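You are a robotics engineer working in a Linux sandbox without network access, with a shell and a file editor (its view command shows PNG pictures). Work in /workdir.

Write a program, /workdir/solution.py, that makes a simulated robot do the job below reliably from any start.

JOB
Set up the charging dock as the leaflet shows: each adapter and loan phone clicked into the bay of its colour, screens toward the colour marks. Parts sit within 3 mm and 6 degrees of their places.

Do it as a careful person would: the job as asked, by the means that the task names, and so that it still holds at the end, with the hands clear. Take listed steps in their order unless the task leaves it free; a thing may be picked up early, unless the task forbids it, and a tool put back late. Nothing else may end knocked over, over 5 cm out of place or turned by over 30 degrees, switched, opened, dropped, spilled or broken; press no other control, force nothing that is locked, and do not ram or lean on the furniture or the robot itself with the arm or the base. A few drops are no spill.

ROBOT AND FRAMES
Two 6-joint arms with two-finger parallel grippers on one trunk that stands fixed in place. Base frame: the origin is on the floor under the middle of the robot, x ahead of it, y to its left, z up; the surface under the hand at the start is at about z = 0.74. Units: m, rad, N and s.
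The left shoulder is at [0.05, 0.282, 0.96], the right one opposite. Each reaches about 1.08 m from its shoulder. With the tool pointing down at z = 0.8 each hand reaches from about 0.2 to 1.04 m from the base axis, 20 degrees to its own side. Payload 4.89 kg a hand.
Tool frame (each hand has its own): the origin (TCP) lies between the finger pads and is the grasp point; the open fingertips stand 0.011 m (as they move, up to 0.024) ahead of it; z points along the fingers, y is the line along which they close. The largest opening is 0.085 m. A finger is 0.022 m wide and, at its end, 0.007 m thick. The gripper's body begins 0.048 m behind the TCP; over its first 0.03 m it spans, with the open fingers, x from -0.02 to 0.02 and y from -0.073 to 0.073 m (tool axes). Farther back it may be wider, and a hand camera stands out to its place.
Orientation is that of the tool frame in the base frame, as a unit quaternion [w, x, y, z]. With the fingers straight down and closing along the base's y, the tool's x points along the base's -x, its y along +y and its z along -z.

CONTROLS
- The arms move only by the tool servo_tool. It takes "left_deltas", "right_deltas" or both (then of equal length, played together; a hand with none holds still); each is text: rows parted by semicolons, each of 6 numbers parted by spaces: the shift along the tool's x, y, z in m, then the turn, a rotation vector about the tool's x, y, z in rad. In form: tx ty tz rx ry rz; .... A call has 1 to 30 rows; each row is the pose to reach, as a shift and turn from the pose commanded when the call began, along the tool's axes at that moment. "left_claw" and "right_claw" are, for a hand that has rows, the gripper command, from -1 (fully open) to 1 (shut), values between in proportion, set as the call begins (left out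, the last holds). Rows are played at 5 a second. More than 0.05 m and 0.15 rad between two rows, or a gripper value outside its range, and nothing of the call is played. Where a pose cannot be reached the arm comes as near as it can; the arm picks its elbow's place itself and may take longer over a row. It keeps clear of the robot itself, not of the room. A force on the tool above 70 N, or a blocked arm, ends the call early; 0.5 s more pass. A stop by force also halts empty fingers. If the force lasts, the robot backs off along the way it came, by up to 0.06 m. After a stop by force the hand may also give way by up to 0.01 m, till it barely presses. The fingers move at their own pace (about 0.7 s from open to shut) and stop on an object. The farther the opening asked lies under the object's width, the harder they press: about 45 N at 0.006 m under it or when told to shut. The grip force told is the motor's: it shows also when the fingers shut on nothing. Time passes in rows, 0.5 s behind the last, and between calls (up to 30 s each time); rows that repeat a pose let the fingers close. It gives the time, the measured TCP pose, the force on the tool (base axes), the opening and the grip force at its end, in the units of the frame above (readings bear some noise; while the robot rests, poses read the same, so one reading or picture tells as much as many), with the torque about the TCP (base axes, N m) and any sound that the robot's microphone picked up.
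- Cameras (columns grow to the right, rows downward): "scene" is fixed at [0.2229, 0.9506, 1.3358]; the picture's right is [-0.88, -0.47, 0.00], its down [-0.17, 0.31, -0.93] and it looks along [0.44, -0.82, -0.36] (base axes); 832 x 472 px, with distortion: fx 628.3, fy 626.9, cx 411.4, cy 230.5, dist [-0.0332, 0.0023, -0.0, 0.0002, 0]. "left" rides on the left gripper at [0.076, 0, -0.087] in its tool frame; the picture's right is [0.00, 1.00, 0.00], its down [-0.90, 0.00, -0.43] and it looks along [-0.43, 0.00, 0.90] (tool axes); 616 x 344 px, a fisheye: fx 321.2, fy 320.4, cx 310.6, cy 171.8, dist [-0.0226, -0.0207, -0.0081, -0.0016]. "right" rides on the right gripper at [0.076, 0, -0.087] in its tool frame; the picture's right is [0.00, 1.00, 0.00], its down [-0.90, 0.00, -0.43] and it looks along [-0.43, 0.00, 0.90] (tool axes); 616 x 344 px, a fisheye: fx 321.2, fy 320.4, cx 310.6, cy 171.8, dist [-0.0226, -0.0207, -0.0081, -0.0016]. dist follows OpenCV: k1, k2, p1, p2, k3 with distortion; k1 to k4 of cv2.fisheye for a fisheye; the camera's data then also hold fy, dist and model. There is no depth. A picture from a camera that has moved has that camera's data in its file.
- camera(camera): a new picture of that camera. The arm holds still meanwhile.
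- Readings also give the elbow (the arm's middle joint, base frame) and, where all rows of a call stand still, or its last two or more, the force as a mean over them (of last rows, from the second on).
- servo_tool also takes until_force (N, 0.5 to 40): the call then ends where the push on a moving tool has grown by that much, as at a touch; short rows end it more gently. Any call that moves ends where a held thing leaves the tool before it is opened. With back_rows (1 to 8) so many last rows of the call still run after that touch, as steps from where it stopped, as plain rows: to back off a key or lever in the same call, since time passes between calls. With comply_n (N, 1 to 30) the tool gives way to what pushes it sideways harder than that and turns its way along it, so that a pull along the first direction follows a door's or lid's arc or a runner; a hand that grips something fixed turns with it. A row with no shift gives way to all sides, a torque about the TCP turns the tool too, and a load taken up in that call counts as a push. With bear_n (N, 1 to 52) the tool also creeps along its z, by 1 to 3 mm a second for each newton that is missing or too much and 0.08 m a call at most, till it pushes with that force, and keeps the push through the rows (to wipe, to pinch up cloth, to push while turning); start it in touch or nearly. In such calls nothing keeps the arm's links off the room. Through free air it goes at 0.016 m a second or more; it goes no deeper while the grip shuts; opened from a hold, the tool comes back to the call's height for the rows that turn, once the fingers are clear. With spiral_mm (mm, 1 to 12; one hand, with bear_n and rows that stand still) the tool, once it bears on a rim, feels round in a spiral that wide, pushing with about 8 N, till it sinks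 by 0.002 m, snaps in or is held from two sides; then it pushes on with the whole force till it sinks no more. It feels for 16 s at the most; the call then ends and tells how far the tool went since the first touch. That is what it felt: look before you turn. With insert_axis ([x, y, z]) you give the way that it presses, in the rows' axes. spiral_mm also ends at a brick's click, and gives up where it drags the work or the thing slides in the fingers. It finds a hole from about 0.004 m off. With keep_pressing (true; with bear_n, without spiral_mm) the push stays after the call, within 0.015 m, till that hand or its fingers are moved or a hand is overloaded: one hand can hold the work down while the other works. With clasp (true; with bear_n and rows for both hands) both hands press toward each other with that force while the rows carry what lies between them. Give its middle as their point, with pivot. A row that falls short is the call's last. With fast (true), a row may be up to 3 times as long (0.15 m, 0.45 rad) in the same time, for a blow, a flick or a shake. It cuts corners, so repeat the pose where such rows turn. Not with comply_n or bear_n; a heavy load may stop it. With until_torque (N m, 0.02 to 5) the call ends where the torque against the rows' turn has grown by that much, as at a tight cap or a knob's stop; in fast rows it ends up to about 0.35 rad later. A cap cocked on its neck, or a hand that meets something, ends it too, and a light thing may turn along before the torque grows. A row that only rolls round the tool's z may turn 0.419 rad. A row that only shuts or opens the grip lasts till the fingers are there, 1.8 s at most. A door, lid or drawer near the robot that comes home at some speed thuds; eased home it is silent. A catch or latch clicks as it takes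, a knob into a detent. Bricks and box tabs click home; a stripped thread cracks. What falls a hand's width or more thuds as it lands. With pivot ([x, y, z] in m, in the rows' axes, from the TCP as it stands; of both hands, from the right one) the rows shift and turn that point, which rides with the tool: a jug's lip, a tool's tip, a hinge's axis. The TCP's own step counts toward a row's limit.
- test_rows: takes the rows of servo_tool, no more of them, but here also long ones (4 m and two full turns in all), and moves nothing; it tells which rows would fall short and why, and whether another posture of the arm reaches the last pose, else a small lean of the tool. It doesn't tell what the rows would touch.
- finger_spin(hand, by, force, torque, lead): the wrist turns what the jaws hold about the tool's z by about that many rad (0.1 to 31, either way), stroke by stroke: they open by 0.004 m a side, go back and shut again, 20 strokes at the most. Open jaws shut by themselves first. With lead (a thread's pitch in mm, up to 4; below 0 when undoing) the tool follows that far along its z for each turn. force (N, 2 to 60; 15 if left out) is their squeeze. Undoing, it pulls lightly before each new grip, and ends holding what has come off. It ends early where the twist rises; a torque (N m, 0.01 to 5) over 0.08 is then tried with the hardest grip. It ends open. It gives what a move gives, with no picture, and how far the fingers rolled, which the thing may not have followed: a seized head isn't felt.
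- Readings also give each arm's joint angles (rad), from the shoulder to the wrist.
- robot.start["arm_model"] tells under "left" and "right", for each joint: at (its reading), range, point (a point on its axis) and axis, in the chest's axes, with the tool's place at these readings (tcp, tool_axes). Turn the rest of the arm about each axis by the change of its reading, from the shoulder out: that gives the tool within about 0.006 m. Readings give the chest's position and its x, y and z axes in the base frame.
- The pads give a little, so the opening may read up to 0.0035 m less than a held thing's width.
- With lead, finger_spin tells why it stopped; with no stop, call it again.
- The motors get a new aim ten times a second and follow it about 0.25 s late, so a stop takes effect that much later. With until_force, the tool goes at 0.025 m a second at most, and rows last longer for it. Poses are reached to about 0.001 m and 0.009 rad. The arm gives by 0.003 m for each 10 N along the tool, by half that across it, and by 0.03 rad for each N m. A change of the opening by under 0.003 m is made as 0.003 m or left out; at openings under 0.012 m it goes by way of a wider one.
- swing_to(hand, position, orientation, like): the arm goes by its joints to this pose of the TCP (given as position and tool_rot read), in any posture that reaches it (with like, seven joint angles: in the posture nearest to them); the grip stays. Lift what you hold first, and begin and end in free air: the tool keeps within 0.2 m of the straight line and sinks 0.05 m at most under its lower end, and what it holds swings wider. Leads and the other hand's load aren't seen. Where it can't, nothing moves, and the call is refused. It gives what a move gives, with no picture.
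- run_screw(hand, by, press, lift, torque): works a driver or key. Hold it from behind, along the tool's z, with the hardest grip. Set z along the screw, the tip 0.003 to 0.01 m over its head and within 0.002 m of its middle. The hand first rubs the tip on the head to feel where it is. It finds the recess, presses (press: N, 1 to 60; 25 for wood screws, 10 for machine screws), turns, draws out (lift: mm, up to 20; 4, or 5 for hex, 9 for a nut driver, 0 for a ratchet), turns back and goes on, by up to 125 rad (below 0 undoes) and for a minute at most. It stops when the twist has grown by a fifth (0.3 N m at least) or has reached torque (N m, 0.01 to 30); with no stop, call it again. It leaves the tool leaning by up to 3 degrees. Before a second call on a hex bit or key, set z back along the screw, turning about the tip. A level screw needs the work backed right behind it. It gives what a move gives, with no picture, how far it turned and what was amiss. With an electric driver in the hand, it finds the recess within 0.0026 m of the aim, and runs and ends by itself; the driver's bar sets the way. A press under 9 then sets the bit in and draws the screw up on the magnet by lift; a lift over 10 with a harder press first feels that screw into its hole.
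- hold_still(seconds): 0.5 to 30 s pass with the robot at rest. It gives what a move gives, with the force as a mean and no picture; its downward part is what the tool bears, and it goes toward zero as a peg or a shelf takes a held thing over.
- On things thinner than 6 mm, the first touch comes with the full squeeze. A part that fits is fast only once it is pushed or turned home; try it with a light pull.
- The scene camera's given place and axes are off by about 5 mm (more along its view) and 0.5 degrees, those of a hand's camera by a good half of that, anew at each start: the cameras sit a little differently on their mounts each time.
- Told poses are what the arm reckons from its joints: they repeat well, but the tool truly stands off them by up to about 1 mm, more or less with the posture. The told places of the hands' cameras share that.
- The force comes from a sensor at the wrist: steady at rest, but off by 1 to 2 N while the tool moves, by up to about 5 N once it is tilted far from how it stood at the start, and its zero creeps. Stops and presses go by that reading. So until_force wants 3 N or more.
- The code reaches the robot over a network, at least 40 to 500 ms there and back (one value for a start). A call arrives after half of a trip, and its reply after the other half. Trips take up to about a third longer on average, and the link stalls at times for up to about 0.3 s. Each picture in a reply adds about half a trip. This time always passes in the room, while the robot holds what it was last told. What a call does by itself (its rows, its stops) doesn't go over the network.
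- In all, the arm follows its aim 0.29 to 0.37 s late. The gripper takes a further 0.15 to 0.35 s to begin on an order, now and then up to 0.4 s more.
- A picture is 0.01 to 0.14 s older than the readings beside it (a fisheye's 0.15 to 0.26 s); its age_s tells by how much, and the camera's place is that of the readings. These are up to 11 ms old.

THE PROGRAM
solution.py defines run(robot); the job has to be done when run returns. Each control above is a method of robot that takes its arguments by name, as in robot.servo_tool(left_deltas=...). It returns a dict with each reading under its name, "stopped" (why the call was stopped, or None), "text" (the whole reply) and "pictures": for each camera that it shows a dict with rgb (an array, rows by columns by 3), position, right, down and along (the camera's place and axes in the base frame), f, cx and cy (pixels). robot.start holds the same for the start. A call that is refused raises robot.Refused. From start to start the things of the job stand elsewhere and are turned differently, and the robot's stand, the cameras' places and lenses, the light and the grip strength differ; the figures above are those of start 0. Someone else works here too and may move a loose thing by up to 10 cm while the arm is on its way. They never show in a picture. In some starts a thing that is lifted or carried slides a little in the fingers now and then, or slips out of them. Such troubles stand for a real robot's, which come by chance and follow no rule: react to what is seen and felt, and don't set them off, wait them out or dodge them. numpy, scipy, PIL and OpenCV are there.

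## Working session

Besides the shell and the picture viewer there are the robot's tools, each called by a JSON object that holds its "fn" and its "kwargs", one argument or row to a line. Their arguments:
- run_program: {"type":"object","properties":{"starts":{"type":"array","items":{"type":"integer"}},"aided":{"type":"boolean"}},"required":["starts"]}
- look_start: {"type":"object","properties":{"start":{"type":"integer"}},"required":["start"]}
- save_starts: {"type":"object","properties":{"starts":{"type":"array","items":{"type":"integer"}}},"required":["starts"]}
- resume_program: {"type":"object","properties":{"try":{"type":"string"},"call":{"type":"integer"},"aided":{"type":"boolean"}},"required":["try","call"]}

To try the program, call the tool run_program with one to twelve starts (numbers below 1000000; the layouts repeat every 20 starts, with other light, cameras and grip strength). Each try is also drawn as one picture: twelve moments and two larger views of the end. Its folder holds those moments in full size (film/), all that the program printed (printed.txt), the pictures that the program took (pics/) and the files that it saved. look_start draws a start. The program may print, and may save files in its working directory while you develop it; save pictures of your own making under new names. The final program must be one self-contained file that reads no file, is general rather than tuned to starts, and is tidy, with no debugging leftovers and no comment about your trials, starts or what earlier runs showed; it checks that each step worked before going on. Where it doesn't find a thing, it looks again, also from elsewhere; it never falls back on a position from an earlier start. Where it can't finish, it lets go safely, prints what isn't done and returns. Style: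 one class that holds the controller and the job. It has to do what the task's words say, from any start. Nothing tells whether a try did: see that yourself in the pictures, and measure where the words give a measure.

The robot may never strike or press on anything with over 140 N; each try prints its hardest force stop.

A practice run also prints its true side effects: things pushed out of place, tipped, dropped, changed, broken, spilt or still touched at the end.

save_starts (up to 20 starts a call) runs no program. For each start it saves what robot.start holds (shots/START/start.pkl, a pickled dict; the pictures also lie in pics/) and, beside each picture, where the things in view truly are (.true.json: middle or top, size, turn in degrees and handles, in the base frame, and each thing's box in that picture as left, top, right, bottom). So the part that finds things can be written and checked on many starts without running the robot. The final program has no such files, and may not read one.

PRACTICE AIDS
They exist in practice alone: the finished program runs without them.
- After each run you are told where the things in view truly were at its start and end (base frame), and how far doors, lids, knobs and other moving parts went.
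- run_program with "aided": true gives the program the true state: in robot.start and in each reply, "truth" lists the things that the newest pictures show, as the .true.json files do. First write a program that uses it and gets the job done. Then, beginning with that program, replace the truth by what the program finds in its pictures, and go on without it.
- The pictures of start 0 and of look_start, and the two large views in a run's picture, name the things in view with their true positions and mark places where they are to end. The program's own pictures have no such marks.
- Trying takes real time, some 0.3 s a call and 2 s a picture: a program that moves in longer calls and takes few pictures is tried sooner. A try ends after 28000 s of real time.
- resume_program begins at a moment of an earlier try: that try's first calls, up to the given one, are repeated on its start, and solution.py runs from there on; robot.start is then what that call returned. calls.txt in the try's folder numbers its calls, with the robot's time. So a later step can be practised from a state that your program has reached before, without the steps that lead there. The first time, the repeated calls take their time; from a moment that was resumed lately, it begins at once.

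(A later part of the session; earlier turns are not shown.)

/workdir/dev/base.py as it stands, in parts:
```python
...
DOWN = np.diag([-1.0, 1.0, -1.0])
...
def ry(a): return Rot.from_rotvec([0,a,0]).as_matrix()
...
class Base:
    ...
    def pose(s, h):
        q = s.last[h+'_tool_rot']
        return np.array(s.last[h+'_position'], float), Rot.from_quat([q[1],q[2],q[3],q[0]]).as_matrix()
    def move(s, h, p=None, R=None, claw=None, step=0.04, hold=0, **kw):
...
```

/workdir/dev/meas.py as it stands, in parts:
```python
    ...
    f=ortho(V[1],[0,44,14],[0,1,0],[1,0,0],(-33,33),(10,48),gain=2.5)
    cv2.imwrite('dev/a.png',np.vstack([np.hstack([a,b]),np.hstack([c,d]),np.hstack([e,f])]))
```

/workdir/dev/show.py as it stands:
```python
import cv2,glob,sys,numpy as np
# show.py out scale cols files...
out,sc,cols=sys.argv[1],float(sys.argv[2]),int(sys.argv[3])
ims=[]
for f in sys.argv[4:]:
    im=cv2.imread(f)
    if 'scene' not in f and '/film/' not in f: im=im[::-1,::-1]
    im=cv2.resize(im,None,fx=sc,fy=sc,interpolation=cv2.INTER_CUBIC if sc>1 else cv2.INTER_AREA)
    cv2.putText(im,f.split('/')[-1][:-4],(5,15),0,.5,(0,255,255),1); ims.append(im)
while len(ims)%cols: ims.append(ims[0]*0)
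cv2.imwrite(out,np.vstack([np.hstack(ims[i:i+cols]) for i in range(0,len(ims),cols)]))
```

{"fn": "run_program", "kwargs": {
  "starts": [19],
  "aided": true
}}

```text
start 19: the program ran to its end; ended at 23 s after 15 calls; force stops 0; side effects: none; picture: runs/007_start19/film.png
truly, at the start (base frame, m): back rest middle [0.556, -0.329, 0.79], turned -90.0 degrees; back rest middle [0.604, -0.329, 0.79], turned -90.0 degrees; back rest middle [0.652, -0.329, 0.79], turned -90.0 degrees; back rest middle [0.7, -0.329, 0.79], turned -90.0 degrees; charging adapter middle [0.554, -0.08, 0.752], turned -110.0 degrees; loan phone middle [0.712, 0.31, 0.814], turned -74.0 degrees; charging adapter middle [0.569, 0.169, 0.752], turned -170.0 degrees; loan phone middle [0.804, 0.336, 0.814], turned -74.0 degrees; charging adapter middle [0.597, -0.179, 0.752], turned 7.0 degrees; loan phone middle [0.666, 0.297, 0.814], turned -74.0 degrees; charging adapter middle [0.594, 0.059, 0.752], turned -143.0 degrees; loan phone middle [0.758, 0.323, 0.814], turned -74.0 degrees; back rest holder middle [0.632, -0.329, 0.757], turned -90.0 degrees; power supply middle [0.565, -0.505, 0.795], turned -90.0 degrees; phone holder middle [0.735, 0.317, 0.757], turned -74.0 degrees; red plug middle [0.456, -0.474, 0.746], turned 0.0 degrees
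truly, at the end (base frame, m): back rest middle [0.556, -0.329, 0.79], turned -90.0 degrees; back rest middle [0.604, -0.329, 0.79], turned -90.0 degrees; back rest middle [0.652, -0.329, 0.79], turned -90.0 degrees; back rest middle [0.7, -0.329, 0.79], turned -90.0 degrees; charging adapter middle [0.554, -0.08, 0.752], turned -110.0 degrees; loan phone middle [0.712, 0.31, 0.814], turned -74.0 degrees; charging adapter middle [0.569, 0.169, 0.752], turned -170.0 degrees; loan phone middle [0.804, 0.336, 0.814], turned -74.0 degrees; charging adapter middle [0.597, -0.179, 0.752], turned 7.0 degrees; loan phone middle [0.666, 0.297, 0.814], turned -74.0 degrees; charging adapter middle [0.594, 0.059, 0.752], turned -143.0 degrees; loan phone middle [0.758, 0.323, 0.814], turned -74.0 degrees; back rest holder middle [0.632, -0.329, 0.757], turned -90.0 degrees; leaflet middle [0.839, 0.002, 0.873], turned -91.0 degrees; phone holder middle [0.735, 0.317, 0.757], turned -74.0 degrees; rubber buffer middle [0.41, 0.496, 0.745], turned -90.0 degrees
e)', 'right hand would fall short': 'row 2 (row 2: joint 3 at its end (1 is at the shoulder); short by 0.08 m and 0.0 rad; no clear posture reaches the last pose from here)', 'truth': [{'name': 'back rest', 'centre': [0.556, -0.329, 0.79], 'size': [0.048, 0.009, 0.076], 'yaw': -90.0, 'tilt': 1, 'foot_top_z': [0.752, 0.828]}, {'name': 'back rest', 'centre': [0.604, -0.329, 0.79], 'size': [0.048, 0.009, 0.076], 'yaw': -90.0, 'tilt': 1, 'foot_top_z': [0.752, 0.828]}, {'name': 'back rest', 'centre': [0.652, -0.329, 0.79], 'size': [0.048, 0.009, 0.076], 'yaw': -90.0, 'tilt': 1, 'foot_top_z': [0.752, 0.828]}, {'name': 'back rest', 'centre': [0.7, -0.329, 0.79], 'size': [0.048, 0.009, 0.076], 'yaw': -90.0, 'tilt': 1, 'foot_top_z':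 [0.752, 0.828]}, {'name': 'charging adapter', 'centre': [0.554, -0.08, 0.752], 'size': [0.026, 0.01, 0.024], 'yaw': -110.0, 'tilt': 0, 'foot_top_z': [0.74, 0.764]}, {'name': 'loan phone', 'centre': [0.712, 0.31, 0.814], 'size': [0.058, 0.009, 0.124], 'yaw': -74.0, 'tilt': 0, 'foot_top_z': [0.752, 0.876]}, {'name': 'charging adapter', 'centre': [0.569, 0.169, 0.752], 'size': [0.026, 0.01, 0.024], 'yaw': -170.0, 'tilt': 0, 'foot_top_z': [0.74, 0.764]}, {'name': 'loan phone', 'centre': [0.804, 0.336, 0.814], 'size': [0.058, 0.009, 0.124], 'yaw': -74.0, 'tilt': 0, 'foot_top_z': [0.752, 0.876]}, {'name': 'charging adapter', 'centre': [0.597, -0.179, 0.752], 'size': [0.026, 0.01, 0.024], 'yaw': 7.0, 'tilt': 0, 'foot_top_z': [0.74, 0.764]}, {'name': 'loan phone', 'centre': [0.666, 0.297, 0.814], 'size': [0.058, 0.009, 0.124], 'yaw': -74.0, 'tilt': 0, 'foot_top_z': [0.752, 0.876]}, {'name': 'charging adapter', 'centre': [0.594, 0.059, 0.752], 'size': [0.026, 0.01, 0.024], 'yaw': -143.0, 'tilt': 0, 'foot_top_z': [0.74, 0.764]}, {'name': 'loan phone', 'centre': [0.758, 0.323, 0.814], 'size': [0.058, 0.009, 0.124], 'yaw': -74.0, 'tilt': 0, 'foot_top_z': [0.752, 0.876]}, {'name': 'back rest holder', 'centre': [0.632, -0.329, 0.757], 'size': [0.072, 0.19, 0.034], 'yaw': -90.0, 'tilt': 0, 'foot_top_z': [0.74, 0.774]}, {'name': 'leaflet', 'centre': [0.839, 0.002, 0.873], 'size': [0.42, 0.193, 0.265], 'yaw': -91.0, 'tilt': 0, 'foot_top_z': [0.74, 1.005]}, {'name': 'phone holder', 'centre': [0.735, 0.317, 0.757], 'size': [0.082, 0.19, 0.034], 'yaw': -74.0, 'tilt': 0, 'foot_top_z': [0.74, 0.774]}, {'name': 'rubber buffer', 'centre': [0.41, 0.496, 0.745], 'size': [0.018, 0.018, 0.01], 'yaw': -90.0, 'tilt': 0, 'foot_top_z': [0.74, 0.75]}], 'pictures': {}}
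```

```bash
cd /workdir; cat > dev/meas3.py <<'E'
import sys; sys.path.insert(0,'dev')
from meas import *
log=pickle.load(open('runs/007_start19/log.pkl','rb'))
class SV(View):
    def project(s,X,cal=None):
        q=(np.asarray(X)-s.p0)@s.R0; m=q[...,:2]/q[...,2:]; r2=(m**2).sum(-1,keepdims=True)
        return m*(1+s.k[0]*r2+s.k[1]*r2*r2)*s.f+s.c
ims=[]
for t,h,p,r in log[:5]:
    v=SV(p); q=r['right_tool_rot']; R=Rot.from_quat(q[1:]+q[:1]).as_matrix()
    v.p0=R.T@(v.p0-r['right_position']); v.R0=R.T@v.R0; print(v.p0)
    s=3.3
    A=np.arange(-90,90,1/s)+(30 if t=='side' else 0);B=np.arange(-190,40,1/s)
    X=(A[None,:,None]*np.array([0,1,0] if t=='front' else [1,0,0])+B[:,None,None]*np.array([0,0,1]))/1000
    uv=v.project(X).astype(np.float32)
    im=cv2.remap(v.img,uv[...,0],uv[...,1],cv2.INTER_CUBIC)[...,::-1]
    im=(np.clip(im/255,0,1)**.6*255).astype(np.uint8).copy()
    for a in range(-200,200,10):
        u=int((a-A[0])*s)
        if a%20==0: cv2.putText(im,str(a),(u-10,12),0,.4,(0,0,255)); cv2.putText(im,str(a),(0,int((a-B[0])*s)+4),0,.4,(0,0,255))
        for b in range(-190,40,10): cv2.circle(im,(u,int((b-B[0])*s)),1,(0,255,255) if a and b else (0,0,255),-1)
    ims.append(im)
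ims.append(ims[0]*0)
cv2.imwrite('dev/a.png',np.vstack([np.hstack(ims[:3]),np.hstack(ims[3:])]))
E
python3 dev/meas3.py
```

```text
[ 0.5711 -0.0012 -0.3208]
[ 0.5713 -0.0003 -0.3207]
[ 0.5711  0.0027 -0.3211]
[ 0.5713 -0.0012 -0.3208]
[-0.0003 -0.5696 -0.3229]
```

View /workdir/dev/a.png

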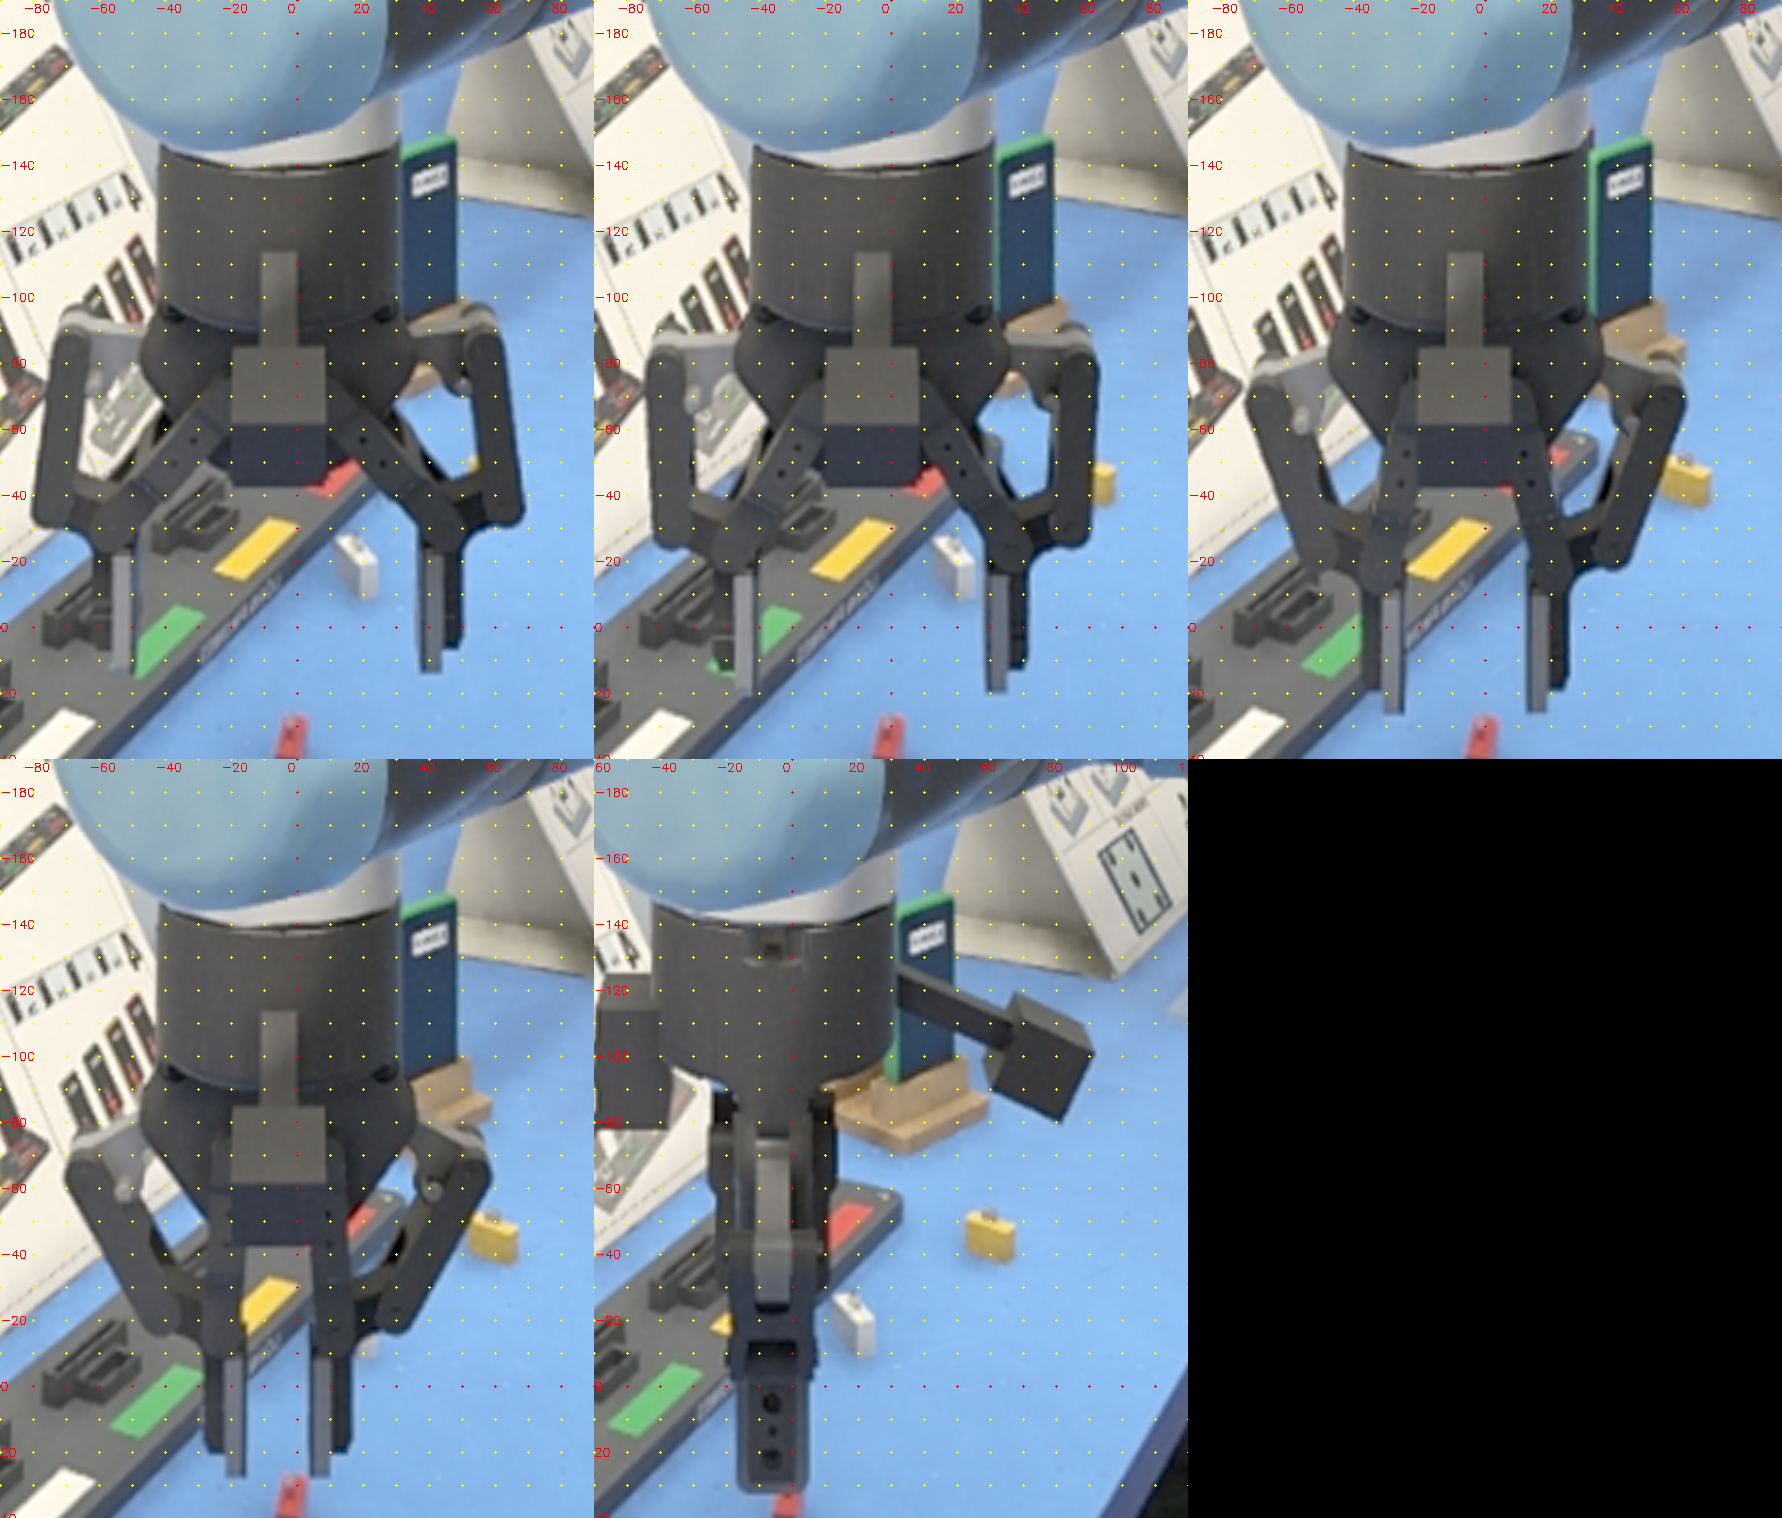

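```bash
cd /workdir; cat dev/base.py > solution.py; cat >> solution.py <<'E'
def run(robot):
    b = Base(robot)
    log=[]
    def pic(h,tag):
        p=b.pic(h); log.append((tag,h,p,{k:v for k,v in b.last.items() if k.startswith(('left','right','truth'))}))
    for h in('left','right'):
        p,_=b.pose(h); b.move(h,[p[0],p[1],1.06],DOWN)
    for x,pitch,yl,yr,order in((0.58,-0.26,0.40,-0.12,1),(0.8,0,0.40,-0.12,1),(0.8,0,0.12,-0.40,-1),(0.58,-0.26,0.12,-0.40,-1)):
        for h,y in (('left',yl),('right',yr))[::order]:
            r=b.move(h,[x,y,1.06],ry(-pitch)@DOWN,hold=1); pic(h,'survey')
            if r['stopped']: print(r['stopped'])
    pickle.dump(log,open('log.pkl','wb'))
E
```

```text
(no output)
```

{"fn": "run_program", "kwargs": {
  "starts": [0,1,2,3,4,5,6,7,8,9]
}}

```text
start 0: the program ran to its end; ended at 21 s after 18 calls; force stops 0; side effects: none; picture: runs/008_start0/film.png
truly, at the start (base frame, m): back rest middle [0.724, -0.241, 0.79], turned -117.0 degrees; back rest middle [0.767, -0.263, 0.79], turned -117.0 degrees; back rest middle [0.81, -0.285, 0.79], turned -117.0 degrees; back rest middle [0.853, -0.307, 0.79], turned -117.0 degrees; charging adapter middle [0.747, -0.007, 0.752], turned 159.0 degrees; loan phone middle [0.815, 0.24, 0.814], turned -82.0 degrees; charging adapter middle [0.776, 0.143, 0.752], turned -119.0 degrees; loan phone middle [0.91, 0.254, 0.814], turned -82.0 degrees; charging adapter middle [0.744, -0.109, 0.752], turned -102.0 degrees; loan phone middle [0.767, 0.233, 0.814], turned -82.0 degrees; charging adapter middle [0.811, -0.072, 0.752], turned 57.0 degrees; loan phone middle [0.862, 0.247, 0.814], turned -82.0 degrees; back rest holder middle [0.791, -0.276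, 0.757], turned -117.0 degrees; phone holder middle [0.838, 0.244, 0.757], turned -82.0 degrees; rubber buffer middle [0.61, 0.446, 0.745], turned -90.0 degrees; red plug middle [0.656, -0.524, 0.746], turned 0.0 degrees
truly, at the end (base frame, m): back rest middle [0.724, -0.241, 0.79], turned -117.0 degrees; back rest middle [0.767, -0.263, 0.79], turned -117.0 degrees; back rest middle [0.81, -0.285, 0.79], turned -117.0 degrees; back rest middle [0.853, -0.307, 0.79], turned -117.0 degrees; charging adapter middle [0.747, -0.007, 0.752], turned 159.0 degrees; loan phone middle [0.815, 0.24, 0.814], turned -82.0 degrees; charging adapter middle [0.776, 0.143, 0.752], turned -119.0 degrees; loan phone middle [0.91, 0.254, 0.814], turned -82.0 degrees; charging adapter middle [0.744, -0.109, 0.752], turned -102.0 degrees; loan phone middle [0.767, 0.233, 0.814], turned -82.0 degrees; charging adapter middle [0.811, -0.072, 0.752], turned 57.0 degrees; loan phone middle [0.862, 0.247, 0.814], turned -82.0 degrees; red plug middle [0.656, -0.524, 0.746], turned 0.0 degrees; black plug middle [0.511, -0.536, 0.746], turned 0.0 degrees; power supply middle [0.765, -0.555, 0.795], turned -90.0 degrees; back rest holder middle [0.791, -0.276, 0.757], turned -117.0 degrees

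start 1: the program ran to its end; ended at 21 s after 18 calls; force stops 0; side effects: none; picture: runs/008_start1/film.png
truly, at the start (base frame, m): back rest middle [0.73, -0.159, 0.79], turned -107.0 degrees; back rest middle [0.776, -0.173, 0.79], turned -107.0 degrees; back rest middle [0.822, -0.187, 0.79], turned -107.0 degrees; back rest middle [0.868, -0.2, 0.79], turned -107.0 degrees; charging adapter middle [0.638, -0.187, 0.752], turned -149.0 degrees; loan phone middle [0.741, 0.396, 0.814], turned -112.0 degrees; charging adapter middle [0.636, 0.084, 0.752], turned -107.0 degrees; loan phone middle [0.83, 0.36, 0.814], turned -112.0 degrees; charging adapter middle [0.635, -0.006, 0.752], turned 173.0 degrees; loan phone middle [0.697, 0.414, 0.814], turned -112.0 degrees; charging adapter middle [0.759, 0.133, 0.752], turned -7.0 degrees; loan phone middle [0.786, 0.378, 0.814], turned -112.0 degrees; black plug middle [0.461, -0.386, 0.746], turned 0.0 degrees; red plug middle [0.606, -0.374, 0.746], turned 0.0 degrees; power supply middle [0.715, -0.405, 0.795], turned -90.0 degrees; yellow plug middle [0.561, -0.484, 0.746], turned 0.0 degrees
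truly, at the end (base frame, m): back rest middle [0.73, -0.159, 0.79], turned -107.0 degrees; back rest middle [0.776, -0.173, 0.79], turned -107.0 degrees; back rest middle [0.822, -0.187, 0.79], turned -107.0 degrees; back rest middle [0.868, -0.2, 0.79], turned -107.0 degrees; charging adapter middle [0.638, -0.187, 0.752], turned -149.0 degrees; loan phone middle [0.741, 0.396, 0.814], turned -112.0 degrees; charging adapter middle [0.636, 0.084, 0.752], turned -107.0 degrees; loan phone middle [0.83, 0.36, 0.814], turned -112.0 degrees; charging adapter middle [0.635, -0.006, 0.752], turned 173.0 degrees; loan phone middle [0.697, 0.414, 0.814], turned -112.0 degrees; charging adapter middle [0.759, 0.133, 0.752], turned -7.0 degrees; loan phone middle [0.786, 0.378, 0.814], turned -112.0 degrees; power supply middle [0.715, -0.405, 0.795], turned -90.0 degrees; red plug middle [0.606, -0.374, 0.746], turned 0.0 degrees; yellow plug middle [0.561, -0.484, 0.746], turned 0.0 degrees; current meter middle [0.715, -0.538, 0.788], turned -90.0 degrees

start 2: the program ran to its end; ended at 20 s after 18 calls; force stops 0; side effects: none; picture: runs/008_start2/film.png
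truly, at the start (base frame, m): back rest middle [0.609, -0.264, 0.79], turned -83.0 degrees; back rest middle [0.657, -0.258, 0.79], turned -83.0 degrees; back rest middle [0.705, -0.252, 0.79], turned -83.0 degrees; back rest middle [0.752, -0.246, 0.79], turned -83.0 degrees; charging adapter middle [0.597, -0.014, 0.752], turned -152.0 degrees; loan phone middle [0.648, 0.322, 0.814], turned -102.0 degrees; charging adapter middle [0.892, 0.337, 0.752], turned 68.0 degrees; loan phone middle [0.742, 0.302, 0.814], turned -102.0 degrees; charging adapter middle [0.672, 0.026, 0.752], turned 132.0 degrees; loan phone middle [0.601, 0.331, 0.814], turned -102.0 degrees; charging adapter middle [0.647, 0.068, 0.752], turned 152.0 degrees; loan phone middle [0.695, 0.312, 0.814], turned -102.0 degrees; phone holder middle [0.671, 0.317, 0.757], turned -102.0 degrees; back rest holder middle [0.684, -0.254, 0.757], turned -83.0 degrees; red plug middle [0.556, -0.424, 0.746], turned 0.0 degrees; power supply middle [0.665, -0.455, 0.795], turned -90.0 degrees
truly, at the end (base frame, m): back rest middle [0.609, -0.264, 0.79], turned -83.0 degrees; back rest middle [0.657, -0.258, 0.79], turned -83.0 degrees; back rest middle [0.705, -0.252, 0.79], turned -83.0 degrees; back rest middle [0.752, -0.246, 0.79], turned -83.0 degrees; charging adapter middle [0.597, -0.014, 0.752], turned -152.0 degrees; loan phone middle [0.648, 0.322, 0.814], turned -102.0 degrees; charging adapter middle [0.892, 0.337, 0.752], turned 68.0 degrees; loan phone middle [0.742, 0.302, 0.814], turned -102.0 degrees; charging adapter middle [0.672, 0.026, 0.752], turned 132.0 degrees; loan phone middle [0.601, 0.331, 0.814], turned -102.0 degrees; charging adapter middle [0.647, 0.068,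 0.752], turned 152.0 degrees; loan phone middle [0.695, 0.312, 0.814], turned -102.0 degrees; power supply middle [0.665, -0.455, 0.795], turned -90.0 degrees; red plug middle [0.556, -0.424, 0.746], turned 0.0 degrees; current meter middle [0.665, -0.588, 0.788], turned -90.0 degrees; yellow plug middle [0.511, -0.534, 0.746], turned 0.0 degrees

start 3: the program ran to its end; ended at 27 s after 18 calls; force stops 0; side effects: none; picture: runs/008_start3/film.png
truly, at the start (base frame, m): back rest middle [0.671, -0.339, 0.79], turned -109.0 degrees; back rest middle [0.716, -0.355, 0.79], turned -109.0 degrees; back rest middle [0.761, -0.37, 0.79], turned -109.0 degrees; back rest middle [0.807, -0.386, 0.79], turned -109.0 degrees; charging adapter middle [0.586, -0.217, 0.752], turned -72.0 degrees; loan phone middle [0.64, 0.205, 0.814], turned -80.0 degrees; charging adapter middle [0.527, 0.105, 0.752], turned -108.0 degrees; loan phone middle [0.734, 0.222, 0.814], turned -80.0 degrees; charging adapter middle [0.647, 0.0, 0.752], turned -112.0 degrees; loan phone middle [0.592, 0.196, 0.814], turned -80.0 degrees; charging adapter middle [0.614, 0.318, 0.752], turned -144.0 degrees; loan phone middle [0.687, 0.214, 0.814], turned -80.0 degrees; phone holder middle [0.663, 0.209, 0.757], turned -80.0 degrees; power supply middle [0.615, -0.555, 0.795], turned -90.0 degrees; red plug middle [0.506, -0.524, 0.746], turned 0.0 degrees; back rest holder middle [0.742, -0.364, 0.757], turned -109.0 degrees
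truly, at the end (base frame, m): back rest middle [0.671, -0.339, 0.79], turned -109.0 degrees; back rest middle [0.716, -0.355, 0.79], turned -109.0 degrees; back rest middle [0.761, -0.37, 0.79], turned -109.0 degrees; back rest middle [0.807, -0.386, 0.79], turned -109.0 degrees; charging adapter middle [0.586, -0.217, 0.752], turned -72.0 degrees; loan phone middle [0.64, 0.205, 0.814], turned -80.0 degrees; charging adapter middle [0.527, 0.105, 0.752], turned -108.0 degrees; loan phone middle [0.734, 0.222, 0.814], turned -80.0 degrees; charging adapter middle [0.647, 0.0, 0.752], turned -112.0 degrees; loan phone middle [0.592, 0.196, 0.814], turned -80.0 degrees; charging adapter middle [0.614, 0.318, 0.752], turned -144.0 degrees; loan phone middle [0.687, 0.214, 0.814], turned -80.0 degrees; power supply middle [0.615, -0.555, 0.795], turned -90.0 degrees; phone holder middle [0.663, 0.209, 0.757], turned -80.0 degrees; red plug middle [0.506, -0.524, 0.746], turned 0.0 degrees; back rest holder middle [0.742, -0.364, 0.757], turned -109.0 degrees

start 4: the program ran to its end; ended at 25 s after 18 calls; force stops 0; side effects: none; picture: runs/008_start4/film.png
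truly, at the start (base frame, m): back rest middle [0.614, -0.369, 0.79], turned -90.0 degrees; back rest middle [0.662, -0.369, 0.79], turned -90.0 degrees; back rest middle [0.71, -0.369, 0.79], turned -90.0 degrees; back rest middle [0.758, -0.368, 0.79], turned -90.0 degrees; charging adapter middle [0.764, -0.284, 0.752], turned 127.0 degrees; loan phone middle [0.673, 0.163, 0.814], turned -53.0 degrees; charging adapter middle [0.651, 0.029, 0.752], turned 173.0 degrees; loan phone middle [0.75, 0.222, 0.814], turned -53.0 degrees; charging adapter middle [0.666, -0.118, 0.752], turned -74.0 degrees; loan phone middle [0.635, 0.134, 0.814], turned -53.0 degrees; charging adapter middle [0.706, -0.009, 0.752], turned -60.0 degrees; loan phone middle [0.712, 0.193, 0.814], turned -53.0 degrees; power supply middle [0.665, -0.555, 0.795], turned -90.0 degrees; red plug middle [0.556, -0.524, 0.746], turned 0.0 degrees; phone holder middle [0.692, 0.178, 0.757], turned -53.0 degrees; back rest holder middle [0.689, -0.369, 0.757], turned -90.0 degrees
truly, at the end (base frame, m): back rest middle [0.614, -0.369, 0.79], turned -90.0 degrees; back rest middle [0.662, -0.369, 0.79], turned -90.0 degrees; back rest middle [0.71, -0.369, 0.79], turned -90.0 degrees; back rest middle [0.758, -0.368, 0.79], turned -90.0 degrees; charging adapter middle [0.764, -0.284, 0.752], turned 127.0 degrees; loan phone middle [0.673, 0.163, 0.814], turned -53.0 degrees; charging adapter middle [0.651, 0.029, 0.752], turned 173.0 degrees; loan phone middle [0.75, 0.222, 0.814], turned -53.0 degrees; charging adapter middle [0.666, -0.118, 0.752], turned -74.0 degrees; loan phone middle [0.635, 0.134, 0.814], turned -53.0 degrees; charging adapter middle [0.706, -0.009, 0.752],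 turned -60.0 degrees; loan phone middle [0.712, 0.193, 0.814], turned -53.0 degrees; power supply middle [0.665, -0.555, 0.795], turned -90.0 degrees; back rest holder middle [0.689, -0.369, 0.757], turned -90.0 degrees; phone holder middle [0.692, 0.178, 0.757], turned -53.0 degrees; red plug middle [0.556, -0.524, 0.746], turned 0.0 degrees

start 5: the program ran to its end; ended at 22 s after 18 calls; force stops 0; side effects: none; picture: runs/008_start5/film.png
truly, at the start (base frame, m): back rest middle [0.646, -0.163, 0.79], turned -103.0 degrees; back rest middle [0.693, -0.174, 0.79], turned -103.0 degrees; back rest middle [0.74, -0.185, 0.79], turned -103.0 degrees; back rest middle [0.787, -0.195, 0.79], turned -103.0 degrees; charging adapter middle [0.556, -0.16, 0.752], turned 15.0 degrees; loan phone middle [0.633, 0.401, 0.814], turned -81.0 degrees; charging adapter middle [0.708, 0.321, 0.752], turned -172.0 degrees; loan phone middle [0.728, 0.415, 0.814], turned -81.0 degrees; charging adapter middle [0.643, 0.176, 0.752], turned 87.0 degrees; loan phone middle [0.586, 0.394, 0.814], turned -81.0 degrees; charging adapter middle [0.636, 0.065, 0.752], turned -21.0 degrees; loan phone middle [0.681, 0.408, 0.814], turned -81.0 degrees; phone holder middle [0.657, 0.404, 0.757], turned -81.0 degrees; back rest holder middle [0.72, -0.18, 0.757], turned -103.0 degrees; power supply middle [0.615, -0.405, 0.795], turned -90.0 degrees; red plug middle [0.506, -0.374, 0.746], turned 0.0 degrees
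truly, at the end (base frame, m): back rest middle [0.646, -0.163, 0.79], turned -103.0 degrees; back rest middle [0.693, -0.174, 0.79], turned -103.0 degrees; back rest middle [0.74, -0.185, 0.79], turned -103.0 degrees; back rest middle [0.787, -0.195, 0.79], turned -103.0 degrees; charging adapter middle [0.556, -0.16, 0.752], turned 15.0 degrees; loan phone middle [0.633, 0.401, 0.814], turned -81.0 degrees; charging adapter middle [0.708, 0.321, 0.752], turned -172.0 degrees; loan phone middle [0.728, 0.415, 0.814], turned -81.0 degrees; charging adapter middle [0.643, 0.176, 0.752], turned 87.0 degrees; loan phone middle [0.586, 0.394, 0.814], turned -81.0 degrees; charging adapter middle [0.636, 0.065, 0.752], turned -21.0 degrees; loan phone middle [0.681, 0.408, 0.814], turned -81.0 degrees; power supply middle [0.615, -0.405, 0.795], turned -90.0 degrees; current meter middle [0.615, -0.538, 0.788], turned -90.0 degrees; red plug middle [0.506, -0.374, 0.746], turned 0.0 degrees; yellow plug middle [0.461, -0.484, 0.746], turned 0.0 degrees

start 6: the program ran to its end; ended at 27 s after 18 calls; force stops 0; side effects: none; picture: runs/008_start6/film.png
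truly, at the start (base frame, m): back rest middle [0.79, -0.193, 0.79], turned -92.0 degrees; back rest middle [0.838, -0.195, 0.79], turned -92.0 degrees; back rest middle [0.886, -0.196, 0.79], turned -92.0 degrees; back rest middle [0.934, -0.198, 0.79], turned -92.0 degrees; charging adapter middle [0.807, 0.099, 0.752], turned -165.0 degrees; loan phone middle [0.762, 0.39, 0.814], turned -80.0 degrees; charging adapter middle [0.793, 0.157, 0.752], turned -167.0 degrees; loan phone middle [0.857, 0.406, 0.814], turned -80.0 degrees; charging adapter middle [0.815, -0.009, 0.752], turned 102.0 degrees; loan phone middle [0.715, 0.382, 0.814], turned -80.0 degrees; charging adapter middle [0.859, -0.123, 0.752], turned -104.0 degrees; loan phone middle [0.81, 0.398, 0.814], turned -80.0 degrees; white plug middle [0.566, -0.518, 0.744], turned 0.0 degrees; black plug middle [0.511, -0.386, 0.746], turned 0.0 degrees; yellow plug middle [0.611, -0.484, 0.746], turned 0.0 degrees
truly, at the end (base frame, m): back rest middle [0.79, -0.193, 0.79], turned -92.0 degrees; back rest middle [0.838, -0.195, 0.79], turned -92.0 degrees; back rest middle [0.886, -0.196, 0.79], turned -92.0 degrees; back rest middle [0.934, -0.198, 0.79], turned -92.0 degrees; charging adapter middle [0.807, 0.099, 0.752], turned -165.0 degrees; loan phone middle [0.762, 0.39, 0.814], turned -80.0 degrees; charging adapter middle [0.793, 0.157, 0.752], turned -167.0 degrees; loan phone middle [0.857, 0.406, 0.814], turned -80.0 degrees; charging adapter middle [0.815, -0.009, 0.752], turned 102.0 degrees; loan phone middle [0.715, 0.382, 0.814], turned -80.0 degrees; charging adapter middle [0.859, -0.123, 0.752], turned -104.0 degrees; loan phone middle [0.81, 0.398, 0.814], turned -80.0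 degrees; black plug middle [0.511, -0.386, 0.746], turned 0.0 degrees; power supply middle [0.765, -0.405, 0.795], turned -90.0 degrees; red plug middle [0.656, -0.374, 0.746], turned 0.0 degrees; yellow plug middle [0.611, -0.484, 0.746], turned 0.0 degrees

start 7: the program ran to its end; ended at 19 s after 18 calls; force stops 0; side effects: none; picture: runs/008_start7/film.png
truly, at the start (base frame, m): back rest middle [0.567, -0.252, 0.79], turned -83.0 degrees; back rest middle [0.615, -0.246, 0.79], turned -83.0 degrees; back rest middle [0.663, -0.241, 0.79], turned -83.0 degrees; back rest middle [0.71, -0.235, 0.79], turned -83.0 degrees; charging adapter middle [0.561, 0.009, 0.752], turned -144.0 degrees; loan phone middle [0.587, 0.37, 0.814], turned -118.0 degrees; charging adapter middle [0.719, 0.098, 0.752], turned 88.0 degrees; loan phone middle [0.672, 0.325, 0.814], turned -118.0 degrees; charging adapter middle [0.475, -0.116, 0.752], turned -20.0 degrees; loan phone middle [0.545, 0.393, 0.814], turned -118.0 degrees; charging adapter middle [0.52, 0.018, 0.752], turned -52.0 degrees; loan phone middle [0.63, 0.348, 0.814], turned -118.0 degrees; back rest holder middle [0.642, -0.243, 0.757], turned -83.0 degrees; phone holder middle [0.609, 0.359, 0.757], turned -118.0 degrees; power supply middle [0.565, -0.455, 0.795], turned -90.0 degrees; red plug middle [0.456, -0.424, 0.746], turned 0.0 degrees
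truly, at the end (base frame, m): back rest middle [0.567, -0.252, 0.79], turned -83.0 degrees; back rest middle [0.615, -0.246, 0.79], turned -83.0 degrees; back rest middle [0.663, -0.241, 0.79], turned -83.0 degrees; back rest middle [0.71, -0.235, 0.79], turned -83.0 degrees; charging adapter middle [0.561, 0.009, 0.752], turned -144.0 degrees; loan phone middle [0.587, 0.37, 0.814], turned -118.0 degrees; charging adapter middle [0.719, 0.098, 0.752], turned 88.0 degrees; loan phone middle [0.672, 0.325, 0.814], turned -118.0 degrees; charging adapter middle [0.475, -0.116, 0.752], turned -20.0 degrees; loan phone middle [0.545, 0.393, 0.814], turned -118.0 degrees; charging adapter middle [0.52, 0.018, 0.752], turned -52.0 degrees; loan phone middle [0.63, 0.348, 0.814], turned -118.0 degrees; power supply middle [0.565, -0.455, 0.795], turned -90.0 degrees; current meter middle [0.565, -0.588, 0.788], turned -90.0 degrees; red plug middle [0.456, -0.424, 0.746], turned 0.0 degrees; back rest holder middle [0.642, -0.243, 0.757], turned -83.0 degrees

start 8: the program ran to its end; ended at 26 s after 18 calls; force stops 0; side effects: none; picture: runs/008_start8/film.png
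truly, at the start (base frame, m): back rest middle [0.767, -0.358, 0.79], turned -86.0 degrees; back rest middle [0.815, -0.354, 0.79], turned -86.0 degrees; back rest middle [0.863, -0.351, 0.79], turned -86.0 degrees; back rest middle [0.911, -0.347, 0.79], turned -86.0 degrees; charging adapter middle [0.685, -0.208, 0.752], turned 45.0 degrees; loan phone middle [0.721, 0.254, 0.814], turned -70.0 degrees; charging adapter middle [0.692, 0.045, 0.752], turned 20.0 degrees; loan phone middle [0.811, 0.287, 0.814], turned -70.0 degrees; charging adapter middle [0.721, -0.043, 0.752], turned 60.0 degrees; loan phone middle [0.676, 0.237, 0.814], turned -70.0 degrees; charging adapter middle [0.733, 0.013, 0.752], turned 128.0 degrees; loan phone middle [0.766, 0.27, 0.814], turned -70.0 degrees; power supply middle [0.715, -0.555, 0.795], turned -90.0 degrees; red plug middle [0.606, -0.524, 0.746], turned 0.0 degrees; current meter middle [0.715, -0.688, 0.788], turned -90.0 degrees; yellow plug middle [0.561, -0.634, 0.746], turned 0.0 degrees
truly, at the end (base frame, m): back rest middle [0.767, -0.358, 0.79], turned -86.0 degrees; back rest middle [0.815, -0.354, 0.79], turned -86.0 degrees; back rest middle [0.863, -0.351, 0.79], turned -86.0 degrees; back rest middle [0.911, -0.347, 0.79], turned -86.0 degrees; charging adapter middle [0.685, -0.208, 0.752], turned 45.0 degrees; loan phone middle [0.721, 0.254, 0.814], turned -70.0 degrees; charging adapter middle [0.692, 0.045, 0.752], turned 20.0 degrees; loan phone middle [0.811, 0.287, 0.814], turned -70.0 degrees; charging adapter middle [0.721, -0.043, 0.752], turned 60.0 degrees; loan phone middle [0.676, 0.237, 0.814], turned -70.0 degrees; charging adapter middle [0.733, 0.013, 0.752], turned 128.0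 degrees; loan phone middle [0.766, 0.27, 0.814], turned -70.0 degrees; power supply middle [0.715, -0.555, 0.795], turned -90.0 degrees; red plug middle [0.606, -0.524, 0.746], turned 0.0 degrees; black plug middle [0.461, -0.536, 0.746], turned 0.0 degrees; phone holder middle [0.744, 0.262, 0.757], turned -70.0 degrees

start 9: the program ran to its end; ended at 25 s after 18 calls; force stops 0; side effects: none; picture: runs/008_start9/film.png
truly, at the start (base frame, m): back rest middle [0.659, -0.331, 0.79], turned -87.0 degrees; back rest middle [0.707, -0.329, 0.79], turned -87.0 degrees; back rest middle [0.755, -0.327, 0.79], turned -87.0 degrees; back rest middle [0.803, -0.324, 0.79], turned -87.0 degrees; charging adapter middle [0.655, -0.219, 0.752], turned 77.0 degrees; loan phone middle [0.728, 0.285, 0.814], turned -93.0 degrees; charging adapter middle [0.564, -0.202, 0.752], turned -20.0 degrees; loan phone middle [0.824, 0.28, 0.814], turned -93.0 degrees; charging adapter middle [0.586, -0.102, 0.752], turned 12.0 degrees; loan phone middle [0.68, 0.287, 0.814], turned -93.0 degrees; charging adapter middle [0.663, 0.157, 0.752], turned -103.0 degrees; loan phone middle [0.776, 0.282, 0.814], turned -93.0 degrees; power supply middle [0.615, -0.505, 0.795], turned -90.0 degrees; back rest holder middle [0.734, -0.328, 0.757], turned -87.0 degrees; red plug middle [0.506, -0.474, 0.746], turned 0.0 degrees; current meter middle [0.615, -0.638, 0.788], turned -90.0 degrees
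truly, at the end (base frame, m): back rest middle [0.659, -0.331, 0.79], turned -87.0 degrees; back rest middle [0.707, -0.329, 0.79], turned -87.0 degrees; back rest middle [0.755, -0.327, 0.79], turned -87.0 degrees; back rest middle [0.803, -0.324, 0.79], turned -87.0 degrees; charging adapter middle [0.655, -0.219, 0.752], turned 77.0 degrees; loan phone middle [0.728, 0.285, 0.814], turned -93.0 degrees; charging adapter middle [0.564, -0.202, 0.752], turned -20.0 degrees; loan phone middle [0.824, 0.28, 0.814], turned -93.0 degrees; charging adapter middle [0.586, -0.102, 0.752], turned 12.0 degrees; loan phone middle [0.68, 0.287, 0.814], turned -93.0 degrees; charging adapter middle [0.663, 0.157, 0.752], turned -103.0 degrees; loan phone middle [0.776, 0.282, 0.814], turned -93.0 degrees; power supply middle [0.615, -0.505, 0.795], turned -90.0 degrees; red plug middle [0.506, -0.474, 0.746], turned 0.0 degrees; back rest holder middle [0.734, -0.328, 0.757], turned -87.0 degrees; current meter middle [0.615, -0.638, 0.788], turned -90.0 degrees
```

```bash
cd /workdir; python3 dev/show.py dev/a.png 0.75 4 $(ls runs/008_start2/pics/*.png | grep -v 000_) $(ls runs/008_start7/pics/*.png | grep -v 000_) $(ls runs/008_start6/pics/*.png | grep -v 000_)
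```

```text
(no output)
```

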